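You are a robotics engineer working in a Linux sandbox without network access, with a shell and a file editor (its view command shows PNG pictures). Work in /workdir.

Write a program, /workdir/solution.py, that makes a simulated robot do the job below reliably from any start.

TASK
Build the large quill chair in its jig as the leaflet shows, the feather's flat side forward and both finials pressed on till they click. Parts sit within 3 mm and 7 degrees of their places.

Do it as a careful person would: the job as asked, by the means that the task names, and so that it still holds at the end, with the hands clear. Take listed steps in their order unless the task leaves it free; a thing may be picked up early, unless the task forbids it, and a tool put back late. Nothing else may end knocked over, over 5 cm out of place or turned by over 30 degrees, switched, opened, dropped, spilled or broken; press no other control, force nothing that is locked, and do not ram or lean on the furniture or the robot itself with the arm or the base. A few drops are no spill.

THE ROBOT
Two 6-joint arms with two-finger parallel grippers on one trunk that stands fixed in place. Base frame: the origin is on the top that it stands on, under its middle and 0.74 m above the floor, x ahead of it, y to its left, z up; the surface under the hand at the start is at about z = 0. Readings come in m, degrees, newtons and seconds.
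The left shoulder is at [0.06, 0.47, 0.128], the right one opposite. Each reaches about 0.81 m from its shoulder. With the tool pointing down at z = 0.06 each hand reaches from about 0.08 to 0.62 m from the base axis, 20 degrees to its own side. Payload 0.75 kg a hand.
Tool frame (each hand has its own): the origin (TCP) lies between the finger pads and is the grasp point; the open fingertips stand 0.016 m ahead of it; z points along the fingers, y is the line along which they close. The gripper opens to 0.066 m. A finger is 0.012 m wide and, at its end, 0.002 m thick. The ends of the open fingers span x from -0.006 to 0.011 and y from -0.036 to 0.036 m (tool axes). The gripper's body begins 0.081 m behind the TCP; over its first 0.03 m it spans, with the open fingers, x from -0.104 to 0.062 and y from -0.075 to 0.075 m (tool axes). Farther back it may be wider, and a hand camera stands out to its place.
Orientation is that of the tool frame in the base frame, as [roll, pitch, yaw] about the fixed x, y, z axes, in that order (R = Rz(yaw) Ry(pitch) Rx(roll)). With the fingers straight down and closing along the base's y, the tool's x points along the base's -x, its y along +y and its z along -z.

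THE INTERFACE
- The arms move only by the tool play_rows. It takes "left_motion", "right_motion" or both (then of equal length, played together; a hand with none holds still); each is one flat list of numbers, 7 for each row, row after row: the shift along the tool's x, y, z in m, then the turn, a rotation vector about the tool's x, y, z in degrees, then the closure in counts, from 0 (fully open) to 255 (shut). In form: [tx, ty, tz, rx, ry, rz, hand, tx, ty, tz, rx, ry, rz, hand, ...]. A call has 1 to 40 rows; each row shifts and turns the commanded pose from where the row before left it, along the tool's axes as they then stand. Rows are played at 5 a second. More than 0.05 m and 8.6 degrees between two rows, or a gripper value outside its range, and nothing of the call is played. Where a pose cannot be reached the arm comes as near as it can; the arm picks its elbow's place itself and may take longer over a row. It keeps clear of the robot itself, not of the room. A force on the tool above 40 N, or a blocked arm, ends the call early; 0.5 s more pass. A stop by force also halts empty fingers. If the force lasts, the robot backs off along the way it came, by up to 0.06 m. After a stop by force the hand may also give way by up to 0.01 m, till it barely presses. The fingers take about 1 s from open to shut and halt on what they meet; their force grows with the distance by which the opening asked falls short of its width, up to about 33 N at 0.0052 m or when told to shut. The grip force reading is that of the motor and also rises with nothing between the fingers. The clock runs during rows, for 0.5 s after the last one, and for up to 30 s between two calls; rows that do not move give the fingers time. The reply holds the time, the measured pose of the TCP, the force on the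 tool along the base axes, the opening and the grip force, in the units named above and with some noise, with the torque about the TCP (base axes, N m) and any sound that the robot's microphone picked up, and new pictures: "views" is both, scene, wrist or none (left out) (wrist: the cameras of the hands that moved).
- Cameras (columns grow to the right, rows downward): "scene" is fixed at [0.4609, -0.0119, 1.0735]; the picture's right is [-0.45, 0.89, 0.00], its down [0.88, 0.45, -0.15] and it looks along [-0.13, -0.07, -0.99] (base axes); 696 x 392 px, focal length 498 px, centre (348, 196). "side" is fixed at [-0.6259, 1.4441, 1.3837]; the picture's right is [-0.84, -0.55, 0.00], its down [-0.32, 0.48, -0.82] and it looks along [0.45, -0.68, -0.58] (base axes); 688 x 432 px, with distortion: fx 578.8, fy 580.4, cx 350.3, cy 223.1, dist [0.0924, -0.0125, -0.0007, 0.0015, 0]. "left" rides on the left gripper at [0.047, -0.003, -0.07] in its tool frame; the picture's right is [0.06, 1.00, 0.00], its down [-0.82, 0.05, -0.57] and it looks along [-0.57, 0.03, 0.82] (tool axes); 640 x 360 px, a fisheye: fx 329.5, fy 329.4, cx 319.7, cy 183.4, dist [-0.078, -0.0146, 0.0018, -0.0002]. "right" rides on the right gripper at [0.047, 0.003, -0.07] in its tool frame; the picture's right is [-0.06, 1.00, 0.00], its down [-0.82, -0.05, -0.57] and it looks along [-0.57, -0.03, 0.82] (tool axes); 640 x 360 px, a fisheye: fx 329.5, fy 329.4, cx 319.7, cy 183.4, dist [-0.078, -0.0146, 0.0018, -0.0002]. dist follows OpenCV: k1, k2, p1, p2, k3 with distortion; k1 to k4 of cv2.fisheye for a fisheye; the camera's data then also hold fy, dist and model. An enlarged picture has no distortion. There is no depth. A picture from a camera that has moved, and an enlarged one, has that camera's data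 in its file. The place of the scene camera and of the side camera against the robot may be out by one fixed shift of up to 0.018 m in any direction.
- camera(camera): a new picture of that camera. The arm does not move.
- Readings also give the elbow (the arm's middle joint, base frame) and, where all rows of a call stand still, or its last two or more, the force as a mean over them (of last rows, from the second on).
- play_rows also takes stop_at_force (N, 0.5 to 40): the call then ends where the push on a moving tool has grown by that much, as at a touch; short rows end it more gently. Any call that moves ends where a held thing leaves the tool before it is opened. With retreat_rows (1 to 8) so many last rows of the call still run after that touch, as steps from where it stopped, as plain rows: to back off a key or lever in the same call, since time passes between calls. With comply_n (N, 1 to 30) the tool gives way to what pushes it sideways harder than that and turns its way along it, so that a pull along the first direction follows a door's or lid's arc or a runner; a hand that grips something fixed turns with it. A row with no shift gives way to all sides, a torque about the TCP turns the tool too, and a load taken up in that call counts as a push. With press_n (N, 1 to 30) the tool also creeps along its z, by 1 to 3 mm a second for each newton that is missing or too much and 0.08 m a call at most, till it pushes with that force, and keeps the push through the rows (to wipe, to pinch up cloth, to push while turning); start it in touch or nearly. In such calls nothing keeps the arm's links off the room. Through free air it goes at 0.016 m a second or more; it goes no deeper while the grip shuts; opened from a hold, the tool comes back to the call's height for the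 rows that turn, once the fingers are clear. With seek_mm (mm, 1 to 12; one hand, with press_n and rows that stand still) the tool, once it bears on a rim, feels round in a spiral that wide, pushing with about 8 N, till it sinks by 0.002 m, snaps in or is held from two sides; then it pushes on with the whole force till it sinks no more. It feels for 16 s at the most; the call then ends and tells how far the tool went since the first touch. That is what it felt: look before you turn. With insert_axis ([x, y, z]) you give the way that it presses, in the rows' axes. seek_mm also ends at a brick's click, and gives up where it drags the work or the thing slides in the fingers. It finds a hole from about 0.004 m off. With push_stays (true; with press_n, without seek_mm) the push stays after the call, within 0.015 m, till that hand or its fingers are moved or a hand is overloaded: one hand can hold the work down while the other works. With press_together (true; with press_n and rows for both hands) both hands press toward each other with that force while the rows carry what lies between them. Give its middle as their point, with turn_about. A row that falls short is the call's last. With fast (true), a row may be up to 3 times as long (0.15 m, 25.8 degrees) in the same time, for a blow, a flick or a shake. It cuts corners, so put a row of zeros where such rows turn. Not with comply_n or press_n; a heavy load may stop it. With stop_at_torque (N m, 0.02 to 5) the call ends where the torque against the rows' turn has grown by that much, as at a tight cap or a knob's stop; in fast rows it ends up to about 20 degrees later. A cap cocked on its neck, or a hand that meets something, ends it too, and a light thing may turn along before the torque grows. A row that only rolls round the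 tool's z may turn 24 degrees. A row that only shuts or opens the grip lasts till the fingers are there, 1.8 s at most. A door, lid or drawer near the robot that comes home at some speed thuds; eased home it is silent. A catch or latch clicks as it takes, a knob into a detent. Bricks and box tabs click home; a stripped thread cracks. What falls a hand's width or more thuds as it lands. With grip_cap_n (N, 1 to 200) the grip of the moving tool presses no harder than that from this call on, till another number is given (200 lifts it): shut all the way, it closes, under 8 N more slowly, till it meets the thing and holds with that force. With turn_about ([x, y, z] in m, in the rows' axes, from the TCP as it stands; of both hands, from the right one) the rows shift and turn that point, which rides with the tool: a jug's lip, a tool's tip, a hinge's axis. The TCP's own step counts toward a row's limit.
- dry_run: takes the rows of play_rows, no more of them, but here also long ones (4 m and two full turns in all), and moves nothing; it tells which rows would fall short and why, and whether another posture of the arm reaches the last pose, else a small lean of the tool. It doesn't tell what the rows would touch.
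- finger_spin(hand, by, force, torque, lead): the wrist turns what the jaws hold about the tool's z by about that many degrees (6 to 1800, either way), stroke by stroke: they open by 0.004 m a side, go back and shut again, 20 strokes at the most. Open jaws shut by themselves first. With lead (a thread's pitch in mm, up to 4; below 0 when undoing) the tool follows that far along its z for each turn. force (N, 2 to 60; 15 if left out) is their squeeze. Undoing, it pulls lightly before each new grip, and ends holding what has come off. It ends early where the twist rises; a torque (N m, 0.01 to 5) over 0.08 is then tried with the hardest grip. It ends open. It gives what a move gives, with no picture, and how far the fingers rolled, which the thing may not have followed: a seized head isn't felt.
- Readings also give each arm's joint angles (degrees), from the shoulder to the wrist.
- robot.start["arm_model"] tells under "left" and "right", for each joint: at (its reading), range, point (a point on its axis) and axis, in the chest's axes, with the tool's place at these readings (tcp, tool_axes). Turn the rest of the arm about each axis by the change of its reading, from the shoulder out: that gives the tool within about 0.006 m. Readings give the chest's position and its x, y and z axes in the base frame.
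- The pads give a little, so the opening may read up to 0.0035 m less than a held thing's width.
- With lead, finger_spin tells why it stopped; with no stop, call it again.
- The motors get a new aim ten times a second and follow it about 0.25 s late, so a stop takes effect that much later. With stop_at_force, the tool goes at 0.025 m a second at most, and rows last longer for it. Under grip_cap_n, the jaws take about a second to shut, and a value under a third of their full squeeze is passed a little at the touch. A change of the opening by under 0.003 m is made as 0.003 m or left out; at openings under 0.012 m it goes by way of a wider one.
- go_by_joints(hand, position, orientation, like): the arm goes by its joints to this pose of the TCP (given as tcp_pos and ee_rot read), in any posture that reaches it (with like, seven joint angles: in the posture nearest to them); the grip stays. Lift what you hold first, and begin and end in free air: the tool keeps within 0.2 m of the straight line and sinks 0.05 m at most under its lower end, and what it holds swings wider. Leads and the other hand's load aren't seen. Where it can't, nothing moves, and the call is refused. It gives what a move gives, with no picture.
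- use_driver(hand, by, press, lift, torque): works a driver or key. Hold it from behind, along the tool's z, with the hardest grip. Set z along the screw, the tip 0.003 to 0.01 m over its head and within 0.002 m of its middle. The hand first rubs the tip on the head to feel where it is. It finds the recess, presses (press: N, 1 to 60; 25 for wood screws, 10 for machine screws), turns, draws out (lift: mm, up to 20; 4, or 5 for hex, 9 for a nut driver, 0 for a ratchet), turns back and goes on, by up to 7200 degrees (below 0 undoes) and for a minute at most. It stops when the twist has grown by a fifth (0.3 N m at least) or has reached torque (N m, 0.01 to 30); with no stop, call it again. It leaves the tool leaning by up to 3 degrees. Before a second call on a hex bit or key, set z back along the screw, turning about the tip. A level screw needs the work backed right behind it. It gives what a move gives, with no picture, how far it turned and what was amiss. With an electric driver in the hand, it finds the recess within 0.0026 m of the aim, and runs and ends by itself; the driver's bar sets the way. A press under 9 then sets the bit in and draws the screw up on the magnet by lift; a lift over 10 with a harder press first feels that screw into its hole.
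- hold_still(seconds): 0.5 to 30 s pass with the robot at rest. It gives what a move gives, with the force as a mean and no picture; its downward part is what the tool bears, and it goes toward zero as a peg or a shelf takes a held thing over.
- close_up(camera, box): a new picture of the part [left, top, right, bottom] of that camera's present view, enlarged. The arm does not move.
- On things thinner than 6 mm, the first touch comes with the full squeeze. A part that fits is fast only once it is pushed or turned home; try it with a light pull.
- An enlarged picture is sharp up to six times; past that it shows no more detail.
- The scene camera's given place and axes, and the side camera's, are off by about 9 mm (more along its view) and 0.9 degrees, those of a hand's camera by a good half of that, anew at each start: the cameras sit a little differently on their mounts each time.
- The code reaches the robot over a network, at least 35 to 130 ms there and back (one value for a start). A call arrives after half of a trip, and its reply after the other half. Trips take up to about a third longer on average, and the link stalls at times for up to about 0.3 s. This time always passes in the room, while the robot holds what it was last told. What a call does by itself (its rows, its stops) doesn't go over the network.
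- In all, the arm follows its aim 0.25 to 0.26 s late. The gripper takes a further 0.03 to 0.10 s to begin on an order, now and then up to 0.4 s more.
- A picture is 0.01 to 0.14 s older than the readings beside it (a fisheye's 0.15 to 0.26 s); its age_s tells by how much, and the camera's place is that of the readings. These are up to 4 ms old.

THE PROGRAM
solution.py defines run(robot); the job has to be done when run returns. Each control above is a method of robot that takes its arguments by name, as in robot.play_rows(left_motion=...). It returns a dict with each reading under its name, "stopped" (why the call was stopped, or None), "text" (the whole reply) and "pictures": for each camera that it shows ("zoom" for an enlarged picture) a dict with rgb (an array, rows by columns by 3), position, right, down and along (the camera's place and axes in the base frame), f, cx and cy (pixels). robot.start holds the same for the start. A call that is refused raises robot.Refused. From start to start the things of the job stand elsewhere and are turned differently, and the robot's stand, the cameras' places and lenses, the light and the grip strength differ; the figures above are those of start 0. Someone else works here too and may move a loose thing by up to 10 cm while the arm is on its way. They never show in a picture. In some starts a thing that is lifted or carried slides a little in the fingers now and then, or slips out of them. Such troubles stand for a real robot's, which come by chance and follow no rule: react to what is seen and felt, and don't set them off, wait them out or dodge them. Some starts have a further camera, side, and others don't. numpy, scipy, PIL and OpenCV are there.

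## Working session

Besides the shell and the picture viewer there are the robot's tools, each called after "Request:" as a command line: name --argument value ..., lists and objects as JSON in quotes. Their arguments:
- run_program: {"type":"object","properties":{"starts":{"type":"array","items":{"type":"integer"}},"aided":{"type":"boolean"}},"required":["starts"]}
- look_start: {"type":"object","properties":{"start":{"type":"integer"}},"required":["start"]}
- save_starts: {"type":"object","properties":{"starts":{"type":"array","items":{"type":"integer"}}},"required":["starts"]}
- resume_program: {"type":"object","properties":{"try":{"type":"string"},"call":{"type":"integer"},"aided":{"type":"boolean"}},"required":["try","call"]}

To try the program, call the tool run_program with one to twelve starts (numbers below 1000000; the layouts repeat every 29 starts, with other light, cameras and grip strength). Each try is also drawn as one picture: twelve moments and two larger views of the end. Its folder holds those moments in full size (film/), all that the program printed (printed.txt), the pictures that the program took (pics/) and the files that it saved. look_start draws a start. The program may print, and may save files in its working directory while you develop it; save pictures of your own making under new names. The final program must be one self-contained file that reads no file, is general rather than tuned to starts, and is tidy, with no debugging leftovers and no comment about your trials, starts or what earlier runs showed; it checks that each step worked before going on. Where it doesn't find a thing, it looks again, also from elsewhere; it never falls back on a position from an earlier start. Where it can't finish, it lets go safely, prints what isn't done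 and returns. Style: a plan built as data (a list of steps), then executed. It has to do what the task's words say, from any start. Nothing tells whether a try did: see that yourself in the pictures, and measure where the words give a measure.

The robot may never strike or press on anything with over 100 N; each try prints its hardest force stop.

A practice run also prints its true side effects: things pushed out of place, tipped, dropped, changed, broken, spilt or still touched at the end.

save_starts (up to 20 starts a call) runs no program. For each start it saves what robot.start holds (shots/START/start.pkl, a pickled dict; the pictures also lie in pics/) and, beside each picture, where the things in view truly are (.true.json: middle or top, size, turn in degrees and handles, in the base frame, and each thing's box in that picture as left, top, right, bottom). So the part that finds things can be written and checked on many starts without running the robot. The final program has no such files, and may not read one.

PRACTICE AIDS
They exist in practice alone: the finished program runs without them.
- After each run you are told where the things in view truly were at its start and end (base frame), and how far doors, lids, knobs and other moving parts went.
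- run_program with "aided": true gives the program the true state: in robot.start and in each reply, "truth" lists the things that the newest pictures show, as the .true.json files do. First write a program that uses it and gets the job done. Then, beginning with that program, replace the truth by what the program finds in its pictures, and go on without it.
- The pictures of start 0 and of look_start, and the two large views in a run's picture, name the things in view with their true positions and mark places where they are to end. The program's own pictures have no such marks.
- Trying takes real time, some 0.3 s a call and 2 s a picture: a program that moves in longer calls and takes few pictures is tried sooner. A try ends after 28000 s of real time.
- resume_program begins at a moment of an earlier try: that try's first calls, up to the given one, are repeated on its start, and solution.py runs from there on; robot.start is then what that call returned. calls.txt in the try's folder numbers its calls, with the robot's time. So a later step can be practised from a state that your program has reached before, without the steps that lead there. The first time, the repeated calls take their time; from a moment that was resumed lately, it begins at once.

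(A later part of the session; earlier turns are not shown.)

```bash
cd /workdir/dev; ls -la; wc -l p*.py; cat build.sh; cat p7_plan.py
```

```text
total 204
drwxr-xr-x  3 agent agent  4096 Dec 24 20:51 .
drwxr-xr-x 11 agent agent  4096 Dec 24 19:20 ..
-rwxr-xr-x  1 agent agent   279 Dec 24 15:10 build.sh
-rw-r--r--  1 agent agent  5769 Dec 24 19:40 dbg.py
-rw-r--r--  1 agent agent  1497 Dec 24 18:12 devlib.py
-rw-r--r--  1 agent agent   659 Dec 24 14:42 draw.py
-rw-r--r--  1 agent agent  7996 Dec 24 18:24 e.py
-rw-r--r--  1 agent agent   361 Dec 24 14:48 ed.py
-rw-r--r--  1 agent agent   712 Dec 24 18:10 lay.py
-rw-r--r--  1 agent agent   808 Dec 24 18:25 o1.txt
-rw-r--r--  1 agent agent   667 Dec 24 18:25 o2.txt
drwxr-xr-x  2 agent agent  4096 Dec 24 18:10 old
-rw-r--r--  1 agent agent  8297 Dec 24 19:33 p1_geom.py
-rw-r--r--  1 agent agent 15085 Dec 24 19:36 p2_arm.py
-rw-r--r--  1 agent agent 14277 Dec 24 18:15 p3_see.py
-rw-r--r--  1 agent agent  8105 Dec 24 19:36 p4_parts.py
-rw-r--r--  1 agent agent 21654 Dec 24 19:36 p5_bench.py
-rw-r--r--  1 agent agent 26758 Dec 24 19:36 p6_job.py
-rw-r--r--  1 agent agent  1944 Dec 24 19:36 p7_plan.py
-rw-r--r--  1 agent agent   262 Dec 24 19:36 sum.sh
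-rw-r--r--  1 agent agent   864 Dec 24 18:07 t1.py
-rw-r--r--  1 agent agent   409 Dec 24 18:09 t2.py
-rw-r--r--  1 agent agent  2422 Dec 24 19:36 t3.py
-rw-r--r--  1 agent agent   539 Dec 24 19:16 t4.py
-rw-r--r--  1 agent agent    95 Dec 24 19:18 t5.py
-rw-r--r--  1 agent agent   931 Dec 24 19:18 t6.py
-rw-r--r--  1 agent agent   496 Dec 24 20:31 t7.py
-rw-r--r--  1 agent agent    83 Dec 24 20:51 t8.py
-rw-r--r--  1 agent agent   565 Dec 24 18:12 vs.py
  223 p1_geom.py
  275 p2_arm.py
  287 p3_see.py
  149 p4_parts.py
  410 p5_bench.py
  525 p6_job.py
   37 p7_plan.py
 1906 total
#!/bin/bash
# build.sh LAST [RUN STEP]
cd /workdir/dev; R=None; [ -n "$2" ] && R="'/workdir/runs/$2/state_$3.pkl'" && grep "^== $3 " ../runs/$2/log.txt
(cat p[1-9]*.py; echo; echo "LAST, RESUME = $1, $R"; cat draw.py dbg.py) > ../solution.py; python -m py_compile ../solution.py
# ---------------------------------------------------------------- the plan

# A step: the kind of part; the points of finished things that it goes on and its own matching points;
# the heights in those things' frames at which its underside meets them (gates) and is home; the forces
# with which it is pressed home, one after the other; and whether it has to click.
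Step = collections.namedtuple("Step", "name kind onto own gates home forces clicks", defaults=[(4, 8), False])
LEGS = ["rear right leg", "front right leg", "rear left leg", "front left leg"]
POSTS = ["left post", "right post"]
ON_LEGS, ON_POSTS = ([(name, 0, 0) for name in names] for names in (LEGS, POSTS))
MIDDLE, ENDS = [(0, 0)], [(0, 36), (0, -36)]
PLAN = [
    *[Step(name, "leg", [("jig", *hole)], MIDDLE, [26], 8) for name, hole in zip(LEGS, LEG_HOLES)],
    Step("stretcher", "stretcher", ON_LEGS, LEG_HOLES, [87, 78.5], 35),
    Step("seat", "seat", ON_LEGS, LEG_HOLES, [87], 78),
    Step("pad", "pad", [("seat", 0, 0)], MIDDLE, [10], 4),
    *[Step(name, "post", [("seat", *hole)], MIDDLE, [10], 1) for name, hole in zip(POSTS, POST_HOLES)],
    Step("back rail", "rail", ON_POSTS, ENDS, [133, 113.5], 28),
    Step("feather", "feather", [("back rail", 0, 0)], MIDDLE, [9], 0),
    Step("crest", "crest", ON_POSTS, ENDS, [133], 113),
    *[Step(name, "finial", [("crest", *end)], MIDDLE, [20], 12, (11, 13, 15, 18, 21), True)
      for name, end in zip(("first finial", "second finial"), ENDS)],
]


def run(robot):
    builder = Builder(robot)
    try:
        builder.take_stock()
        for step in PLAN:
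            builder.build(step)
        for step in builder.review(PLAN):
            builder.build(step)
    except Trouble as trouble:
        print(f"Stopped: {trouble}.")
    undone = [step.name for step in PLAN if step.name not in builder.done]
    print("Not done: " + ", ".join(undone) + "." if undone else "The chair is built.")
    builder.park()
```

```bash
cd /workdir/dev; cat p6_job.py | head -480
```

```text
# ---------------------------------------------------------------- handling parts

PAD = np.array([2.8, 0, 8])
ATTEMPTS = 6
Grasp = collections.namedtuple("Grasp", "arm hold width approach opening twin short cost")
Grasp.__doc__ = """An arm; its tool's pose in the part's frame and the width between the fingers, once shut and on the
way in; the twin of the goal that the part goes to; how far short of it the fingers let go; how awkward it all is."""
# Ways in where room is tight: the hand comes askew (closing squares the part) or less wide open (mm to spare).
KNACKS = [(np.eye(3), 13), (np.eye(3), 7)] + [
    (rot(axis, side * angle * DEG), spare) for axis, angle, spare in ((Y, 8, 10), (X, 8, 10), (Z, 20, 14), (Z, 45, 22))
    for side in (1, -1)]


def settled(place):
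    """A pose made upright if it leans by less than pictures can tell."""
    return flat(*place[:3, 3], yaw_of(place)) if lean_of(place) < 1.8 * DEG else place


def grip_doubt(hold, shift, turn):
    """The covariance of a part's pose from deviations along and about the gripping pads' axes."""
    j = carry(hold @ pose(PAD))
    return j @ spread(shift, turn) @ j.T


class Builder(Bench):
    """Finds, takes, fits and checks the parts."""

    def __init__(self, robot):
        super().__init__(robot)
        self.done = {"jig": self.jig}

    # ------------------------------------------------------------ finding

    def leaf_through(self, part, album):
        """The places at which the pictures seem to show a part, the likeliest first."""
        ground, found = self.ground(part), []
        for arm, picture, place in album:
            view = View(picture, place)
            block_fingers(view, arm.eye, 66)
            found.append(self.spot(arm, [view], part, ground))
            if found[-1][0] > 0.8:
                break
        return [place for score, place in sorted(found, key=lambda f: -f[0]) if score > 0.42]

    def inspect(self, arm, views, part):
        """Make sure of a loose part's pose from close by; False if it is not about there."""
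        if part.name in RODS and lean_of(part.pose) < 20 * DEG:
            return self.measure(arm, views, part, [part.pose], spread((0.5, 0.5, 3), 1.5), wide=True) > 0.5
        ground = self.ground(part)
        ground = ground[np.linalg.norm((ground - part.centre())[:, :2], axis=1) < 22]
        score, place = self.spot(arm, views, part, ground)
        if score > 0.5:
            self.measure(arm, views, part, [place], self.lying_doubt(part))
        return score > 0.5

    def view_closely(self, part, turn=0):
        """Bring a camera near a part's believed place and look at it."""
        at = part.centre()
        lean = 35 if at[2] > 45 else 0
        for arm in sorted(self.arms, key=lambda a: norm(apply(a.stand, a.shoulder) - at)):
            if not arm.held and self.gaze(arm, at, 125 + 1.2 * part.radius, turn * arm.side, lean):
                return arm, self.look(arm, [(at, part.radius + 12)], [part])
        raise Trouble(f"no camera gets near the {part.name}")

    def find(self, part):
        """Find a loose part: at its believed place, in the last picture, or by looking round again."""
        def places():
            if part.pose is not None:
                yield part.pose
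            part.pose = None
            yield from self.leaf_through(part, self.album[-1:])[:1]
            for shift in (0, 1):
                self.album = []
                for arm in self.arms:
                    self.scan(arm, shift)
                yield from self.leaf_through(part, self.album)[:3]

        for place in places():
            part.pose, part.cov = place, self.lying_doubt(part)
            arm, views = self.view_closely(part)
            if self.inspect(arm, views, part):
                return
            self.album.append((arm, views[0].picture, views[0].pose))
            part.pose = None
        raise Trouble(f"the {part.name} is not to be found")

    # ------------------------------------------------------------ choosing a grasp

    def seating(self, step, height):
        """The part's level pose when its underside is at that height of what it goes on."""
        things = {"mat": self.mat, **self.done}
        at = np.array([apply(settled(things[name].pose), (x, y, height)) for name, x, y in step.onto])
        own, middle = np.array(step.own, float), at.mean(0)
        yaw = wrap(yaw_of(things[step.onto[0][0]].pose), np.pi)
        if len(own) > 1:
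            yaw = np.angle(np.sum((at - middle)[:, :2] @ (1, 1j) * (own @ (1, -1j))))
        return flat(*middle, yaw)

    def choose(self, part, mouth, home, knack=KNACKS[0]):
        """The best way to take a part and bring it by way of the mouth (None: nowhere) to its home, or None."""
        def approach(place, hold):
            grip = pose(apply(place @ hold, PAD))
            return grip @ pose(r=knack[0]) @ inv(grip) @ place @ hold

        def easiest(arm, place, hold, aim=np.matmul):
            postures = [arm.solve(inv(arm.stand) @ aim(twin, hold)) for twin in part.twins(place)]
            costs = [strain(q) + 30 * (twin @ hold)[2, 1] ** 2 if arm.allows(q) else np.inf
                     for q, twin in zip(postures, part.twins(place))]
            return [(costs[k], k) for k in np.argsort(costs)[:7] if costs[k] < 14]

        @functools.lru_cache(None)
        def taking(k, twin):
            arm, hold, width = holds[k]
            tool = approach(part.twins(part.pose)[twin], hold)
            if not arm.reaches(tool, backed(tool, 35), lifted(tool, 30)):
                return np.inf
            room = self.clearance(arm, tool, width, ignore=[part])
            for back in (0, 10, 22, 35):
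                if room > 0:
                    room = min(room, self.clearance(arm, backed(tool, back), min(66, width + knack[1])) - back / 15)
            return 2 * np.exp(-room / 2) if room > 0 else np.inf

        @functools.lru_cache(None)
        def fitting(k, twin):
            if mouth is None:
                return 0, 0
            arm, hold, width = holds[k]
            top, bottom = (part.twins(place)[twin] @ hold for place in (mouth, home))
            depth = norm(top[:3, 3] - bottom[:3, 3])
            for short in np.arange(0, max(0.6 * depth, 3) if depth > 30 or part.name == "pad" else 1, 2 + depth // 25):
                tool = lifted(bottom, short)
                if not arm.reaches(tool, backed(tool, 35), lifted(top, 24)):
                    continue
                way = (tool, lifted(tool, (depth - short) / 2), lifted(top, 10), backed(tool, 15), backed(tool, 35))
                room = min(self.clearance(arm, t, min(66, width + 8), ignore=[part]) for t in way)
                if room > 0.5:
                    return 3 * np.exp(-room / 3) + short / 15, short
            return np.inf, 0

        holds, options = [], []
        for arm, (point, angle, width, leans, drawback) in itertools.product(self.arms, part.handles):
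            for lean in leans:
                hold = pointing(point, angle * DEG, lean * DEG)
                picks = easiest(arm, part.pose, hold @ pose(-PAD), approach)
                places = easiest(arm, mouth, hold @ pose(-PAD)) if picks and mouth is not None else [(0, 0)]
                for deep in (8,) if part.name in RODS and lean_of(part.pose) < 1 else (8, 6, 4.5, 3.5):
                    shifted = hold @ pose(-PAD - (0, 0, 8 - deep))
                    foot = apply(inv(shifted @ arm.eye), (0, 0, 0))
                    blind = max(0, np.arctan2(abs(foot[1]), foot[2]) / DEG - 24) / 3 if part.turns == 24 else 0
                    holds.append((arm, shifted, width))
                    base = drawback + 0.25 * (8 - deep) + blind + (lean / 45) ** 2 + RANDOM.uniform(0, 3 * part.mishaps)
                    options += [(base + a + 1.5 * b, len(holds) - 1, i, j) for a, i in picks for b, j in places
                                if i == j or not part.mounted]
        best = (np.inf,)
        for base, k, i, j in sorted(options):
            if base > best[0]:
                break
            if taking(k, i) < np.inf:
                best = min(best, (base + taking(k, i) + fitting(k, j)[0], k, i, j))
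        if best[0] == np.inf:
            return None
        cost, k, i, j = best
        arm, hold, width = holds[k]
        hold = part.twins(np.eye(4))[i] @ hold
        return Grasp(arm, hold, width, inv(part.pose) @ approach(part.pose, hold), min(66, width + knack[1]),
                     (j - i) % part.turns, fitting(k, j)[1], cost)

    def route(self, step, part):
        """A grasp that takes the part home, or one and a place to lay it from where that is much easier."""
        mouth, home, lying = self.seating(step, step.gates[0]), self.seating(step, step.home), part.pose
        for knack in KNACKS:
            direct = self.choose(part, mouth, home, knack)
            if direct and (direct.cost < 11 or part.name in RODS):
                return direct, None
            if not direct and not self.choose(part, None, None, knack):
                continue
            for place in itertools.islice(self.free_places(part), 30):
                part.pose = place
                onward = self.choose(part, mouth, home)
                part.pose = lying
                grasp = onward and onward.cost < 8 and self.choose(part, lifted(place, 5), place, knack)
                if grasp and (not direct or grasp.cost < direct.cost + 2):
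                    return grasp, part.twins(place)[grasp.twin]
            if direct:
                return direct, None
        raise Trouble(f"there is no way to take the {part.name}")

    def free_places(self, part):
        """Poses in which a part could lie on the mat, clear of all else; those near the jig's front first."""
        spots = grid(np.arange(-135, 61, 32.5), np.arange(-360, 361, 30), [MAT])
        fixtures = Shape()
        fixtures.boxes = self.mat.shape.boxes[1:]
        others = [(fixtures, np.eye(4))] + [(p.shape, inv(p.pose)) for p in self.standing() if p is not part]
        turns = np.arange(0, 360 / (part.turns if part.turns < 24 else 1), 45) * DEG
        while len(spots):
            spot = spots[np.argmin(np.hypot(spots[:, 0] + 100, np.abs(spots[:, 1]) - 170))]
            places = [flat(*spot, turn) @ part.rest for turn in turns]
            places = [p for p in places if min(s.gap(apply(back @ p, part.hull)).min() for s, back in others) > 12]
            yield from places
            spots = spots[np.linalg.norm(spots - spot, axis=1) > (70 if places else 1)]

    # ------------------------------------------------------------ taking and laying down

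    def grab(self, part, grasp):
        """Close the fingers on a part and measure how it sits in them."""
        arm, hold = grasp.arm, grasp.hold
        self.make_way(arm)
        arm.grip(grasp.opening)
        self.travel(arm, arm.reach(backed(part.pose @ grasp.approach, 35)))
        views = self.look(arm, [(part.centre(), part.radius)], [part])
        believed = part.pose
        if self.measure(arm, views, part, [part.pose], part.cov + spread((0.5, 0.5, 0.1), 1), wide=True) < 0.45:
            part.pose = believed
            raise Trouble(f"the {part.name} is not where it was")
        if part.turns == 24:
            m = believed[:3, :3].T @ part.pose[:3, :3]
            part.pose = part.pose @ flat(0, 0, 0, np.arctan2(m[0, 1] - m[1, 0], m[0, 0] + m[1, 1]))
        tool = part.pose @ grasp.approach
        arm.creep(backed(tool, 16) if part.name in RODS else lifted(tool, 16), 5)
        arm.settle(lifted(tool, 0.5), PAD, 1.4, 1.6)
        arm.grip(0)
        arm.play([arm.order] * 2)
        if not -5 < arm.width - grasp.width < 2.5:
            raise Trouble(f"the fingers close to {arm.width:.0f} mm on the {part.name}")
        views = self.look(arm, [(part.centre(), part.radius)], [part], touching=True)
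        tool = views[0].pose @ inv(arm.eye)
        off = to_twist(inv(tool @ pose(PAD)) @ part.pose @ hold @ pose(PAD)) * (0, 1, 0, 1, 0, 1)
        squared = tool @ pose(PAD) @ from_twist(-off) @ inv(tool @ pose(PAD)) @ part.pose
        self.measure(arm, views, part, [squared], grip_doubt(hold, (0.4, 1, 0.4), (1, 0.6, 1)), wide=True)
        part.anchor = part.pose = inv(views[0].pose) @ part.pose
        part.rides, part.mounted, arm.held = True, False, part

    def check_hold(self, arm, views):
        """Measure how the held part sits in the fingers."""
        part = arm.held
        pad = inv(arm.eye) @ pose(PAD)
        slides = np.arange(-10, 10.1, 1.0)
        moves = pad @ from_twists(grid(slides, [0], slides, [0], np.arange(-20, 21, 2) * DEG, [0])) @ inv(pad)
        part.pose = part.anchor
        starts = self.likely(arm, views[0], part, moves, 2)
        hold = inv(arm.eye @ part.anchor)
        share = self.measure(arm, views, part, starts, grip_doubt(hold, (0.5, 0.5, 0.5), (0.7, 1.5, 0.7)))
        if np.abs(apply(part.pose, part.hull) - apply(part.anchor, part.hull)).max() > 2.5:
            part.anchor = part.pose
        if arm.width < 3 or share < 0.3:
            raise Trouble(f"the {part.name} is not seen in the fingers")

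    def let_go(self, arm, place):
        """Open the fingers and draw them back from the part, which is then believed to be at the place."""
        part = arm.held
        arm.grip(min(66, arm.width + 9))
        arm.play([arm.order])
        part.pose, part.rides, arm.held = place, False, None
        self.back_off(arm)

    def back_off(self, arm):
        tool = arm.tool()
        arm.creep(next((goal for goal in (backed(tool, 35), backed(tool, 20)) if arm.reaches(goal)), tool), 6, free=False)

    def lay_down(self, arm, place):
        part = arm.held
        self.travel(arm, arm.reach(lifted(place, 20) @ inv(arm.eye @ part.pose)))
        self.check_hold(arm, self.look(arm))
        for height in (9, 0):
            arm.creep(lifted(place, height) @ inv(arm.eye @ part.pose), free=height > 0)
        self.let_go(arm, place)

    def fetch(self, step, part):
        """Take a part so that it can be fitted; if it lies too awkwardly for that, lay it better first."""
        for _ in range(3):
            if part.name not in RODS or part.strayed:
                self.find(part)
            part.strayed = True
            grasp, place = self.route(step, part)
            part.origin = part.pose
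            self.grab(part, grasp)
            grasp.arm.glide(lifted(grasp.arm.tool(), 30), pace=8, free=False)
            if place is None:
                return grasp
            self.lay_down(grasp.arm, place)
        raise Trouble(f"the {part.name} does not come to lie well")

    def regrip(self, step, part):
        """Take hold of a part that rests on the chair but is not home."""
        for knack in KNACKS[:2]:
            grasp = self.choose(part, self.seating(step, step.gates[0]), self.seating(step, step.home), knack)
            if grasp:
                self.grab(part, grasp)
                return grasp
        raise Trouble(f"there is no way to take the {part.name} on the chair")

    # ------------------------------------------------------------ after a mishap

    def off_mouth(self, step, arm):
        """How far the held part is beside, and how far above, the mouth of its place."""
        off = (arm.camera() @ arm.held.pose - self.seating(step, step.gates[0]))[:3, 3]
        return norm(off[:2]), off[2]

    def put_back(self, step, arm):
        """Return the held part to where it was taken from, or to a free place."""
        part = arm.held
        if part.name in RODS and lean_of(part.origin) < 20 * DEG:
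            x, y, z = part.origin[:3, 3]
            top = next(box[1, 2] for box in self.mat.shape.boxes[1:3] if box[0, 1] * y > 0)
            Fitting(self, Step("rack", part.name, [("mat", x, y)], MIDDLE, [top], z), arm).run()
            part.mounted = False
            return
        for place in itertools.chain([part.origin], itertools.islice(self.free_places(part), 20)):
            for twin in part.twins(place):
                tool = twin @ inv(arm.eye @ part.pose)
                if arm.reaches(tool, lifted(tool, 20)) and self.clearance(arm, tool, arm.width + 9) > 0:
                    return self.lay_down(arm, twin)
        raise Trouble(f"there is no place to lay the {part.name}")

    def set_down(self, step, arm):
        """Lower the held part onto the mat just as it hangs."""
        part = arm.held
        hanging = pose(r=(arm.camera() @ part.pose)[:3, :3])
        points = apply(hanging, part.hull)
        for place in itertools.islice(self.free_places(part), 0, 160, 4):
            place = pose((*(apply(place, part.middle) - points.mean(0))[:2], MAT + 1 - points[:, 2].min())) @ hanging
            tool = place @ inv(arm.eye @ part.pose)
            if arm.reaches(tool, lifted(tool, 20)) and self.clearance(arm, tool, arm.width + 9) > 0:
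                self.travel(arm, arm.reach(lifted(tool, 20)))
                arm.creep(tool, free=False)
                return self.let_go(arm, place)
        raise Trouble(f"there is no place to set the {part.name} down")

    def release(self, step, arm):
        """Open the fingers where they are."""
        arm.held.mounted = self.off_mouth(step, arm)[0] < 30
        self.let_go(arm, arm.camera() @ arm.held.pose)

    def open_up(self, step, arm):
        """Draw an empty hand back from what it is near."""
        if self.clearance(arm, arm.tool(), arm.width) < 12 or arm.closure == 255:
            arm.grip(min(66, arm.width + 12 * (arm.closure == 255)))
            self.back_off(arm)

    def recover(self, step):
        """Leave both hands empty and clear; a held part stays on the chair only if it is threaded on it."""
        for arm in self.arms:
            for remedy in (self.put_back, self.set_down, self.release, self.open_up):
                try:
                    if arm.held and remedy != self.release:
                        arm.play([arm.order] * 4)
                        beside, above = self.off_mouth(step, arm)
                        if arm.width < 3 or beside < 8 and above < -2:
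                            continue
                    if bool(arm.held) != (remedy == self.open_up):
                        remedy(step, arm)
                except Trouble as trouble:
                    print(f"{step.name}: {trouble}")

    # ------------------------------------------------------------ checking and building

    def is_home(self, step, part):
        off = inv(self.seating(step, step.home)) @ part.pose
        turned = abs(wrap(yaw_of(off), 2 * np.pi / part.turns)) if part.turns < 24 else 0
        unclicked = step.clicks and not part.clicked and off[2, 3] > 0.7
        return norm(off[:3, 3]) < 2.3 and lean_of(off) < 4 * DEG and turned < 3.5 * DEG and not unclicked

    def sits(self, step, part, near=None):
        """Look whether a mounted part is home: with the arm that is near it, or else from elsewhere.
        The feather's turn shows only from the side."""
        for other in self.done.values():
            other.cov = other.cov + spread((0.3, 0.3, 0.05), (0.2, 0.2, 0.5))
        swivels = part.name == "feather"
        moves = from_twists(grid([0], [0], np.arange(-6, step.gates[0] - step.home + 3, 0.7), [0], [0],
                                 np.arange(-24, 25, 4) * DEG if swivels else [0]))
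        for turn in (0, 15, -15) if swivels else (None, 40, -10) if near else (0, 40, -30):
            part.pose = self.seating(step, step.home)
            if turn is None:
                arm, views = near, self.look(near, [(part.centre(), part.radius)], [part])
            else:
                arm, views = self.view_closely(part, turn)
            part.pose = home = self.seating(step, step.home)
            starts = self.likely(arm, views[0], part, home @ moves @ inv(home), 1.5)
            share = self.measure(arm, views, part, starts, spread((0.3, 0.3, 2), (1.5, 1.5, 8 if swivels else 1.5)))
            if share > 0.45 and part.cov[5, 5] < (2 * DEG) ** 2:
                return self.is_home(step, part)
        part.mounted, part.pose = False, None
        raise Trouble(f"the {part.name} is not seen in its place")

    def build(self, step):
        """Fetch a part, fit it and check it. After a mishap, go on from the state that things are in."""
        spare = [p for p in self.parts if p.name == step.kind and p not in self.done.values()]
        part, near = self.done.pop(step.name, None) or spare[0], None
        for more in range(ATTEMPTS, -1, -1):
            try:
                if part.mounted and self.sits(step, part, near):
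                    self.done[step.name] = part
                    return
                if more:
                    grasp = self.regrip(step, part) if part.mounted else self.fetch(step, part)
                    Fitting(self, step, grasp.arm, grasp.twin, grasp.short).run()
                    near = grasp.arm
            except Trouble as trouble:
                print(f"{step.name}: {trouble}")
                part.mishaps, near = part.mishaps + 1, None
                self.recover(step)
        raise Trouble(f"the {step.name} could not be fitted")

    def review(self, plan):
        """Look over the whole chair from both sides; the steps whose parts seem to have left their places."""
        evidence = collections.defaultdict(list)
        for arm in self.arms:
            for part in self.done.values():
                part.cov = part.cov + spread(0.6, 0.6)
            low, middle, high = apply(self.jig.pose, [(0, 0, 65), (20, 0, 125), (42, 0, 175)])
            if self.gaze(arm, middle, 270, -15 * arm.side, 30):
                self.look(arm, [(low, 65), (high, 65)])
                for step in plan:
                    evidence[step.name].append((self.done[step.name].matched, self.done[step.name].seen))
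        missing = {name for name, counts in evidence.items() if np.sum(counts, 0) @ (1, -0.3) < -8}
        return [step for step in plan if step.name in missing or not self.is_home(step, self.done[step.name])]

    def take_stock(self):
        self.survey()
        for part in self.parts:
            if part.pose is None:
                found = self.leaf_through(part, self.album)
                if found:
                    part.pose, part.cov = found[0], self.lying_doubt(part)


class Fitting:
    """Threads a held part through its gates and brings it home. Heights are those of the step."""

    def __init__(self, builder, step, arm, twin=0, short=0):
        self.builder, self.step, self.arm, self.part = builder, step, arm, arm.held
        self.twin, self.bottom = twin, step.home + short
        self.now, self.tilt = self.height(arm.camera()), 0

    def place(self, height):
        return self.part.twins(self.builder.seating(self.step, height))[self.twin]

    def tool(self, height):
        return self.place(height) @ inv(self.arm.eye @ self.part.pose)

    def foot(self):
        return (self.arm.eye @ self.part.pose)[:3, 3]

    def height(self, camera):
        """The height of the part's highest hole or peg."""
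        points = apply(camera @ self.part.pose, [(x, y, 0) for x, y in self.step.own])
        return points[:, 2].max() - self.place(0)[2, 3]

    def look(self, touching=True):
        radius = 18 if self.part.radius < 14 or self.part.name in RODS else 0.8 * self.part.radius
        spot = self.place(min(self.now, self.step.gates[0]))[:3, 3], radius
        views = self.builder.look(self.arm, [spot], touching=touching)
        self.builder.check_hold(self.arm, views)
        self.now, self.tilt = self.height(views[0].pose), lean_of(views[0].pose @ self.part.pose)

    def creep(self, height, free=False):
        self.arm.creep(self.tool(height), free=free)
        self.now = self.height(self.arm.camera())

    def press(self, height, force, keep=1.0, pace=1.5):
        self.arm.press(self.tool(height), self.foot(), force, keep, pace)
        self.now = self.height(self.arm.camera())

    def passes(self, gate):
        """Try to get through a gate: a loose sleeve by its own way down, a close fit under a light push."""
        loose = len(self.step.gates) > 1
        for force in (0, 0, 5) if loose else (5, 7):
            if force:
                self.press(min(gate - 1.5, self.now), force)
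            else:
                self.creep(min(gate, self.now) - 6)
            if gate - self.bottom > 10:
                self.look()
                if self.tilt > 4 * DEG:
                    break
            if self.now < gate - 3.2 or not loose and self.now > gate - 0.7:
                break
        return self.now < gate - 3.2

    def slides_home(self):
```

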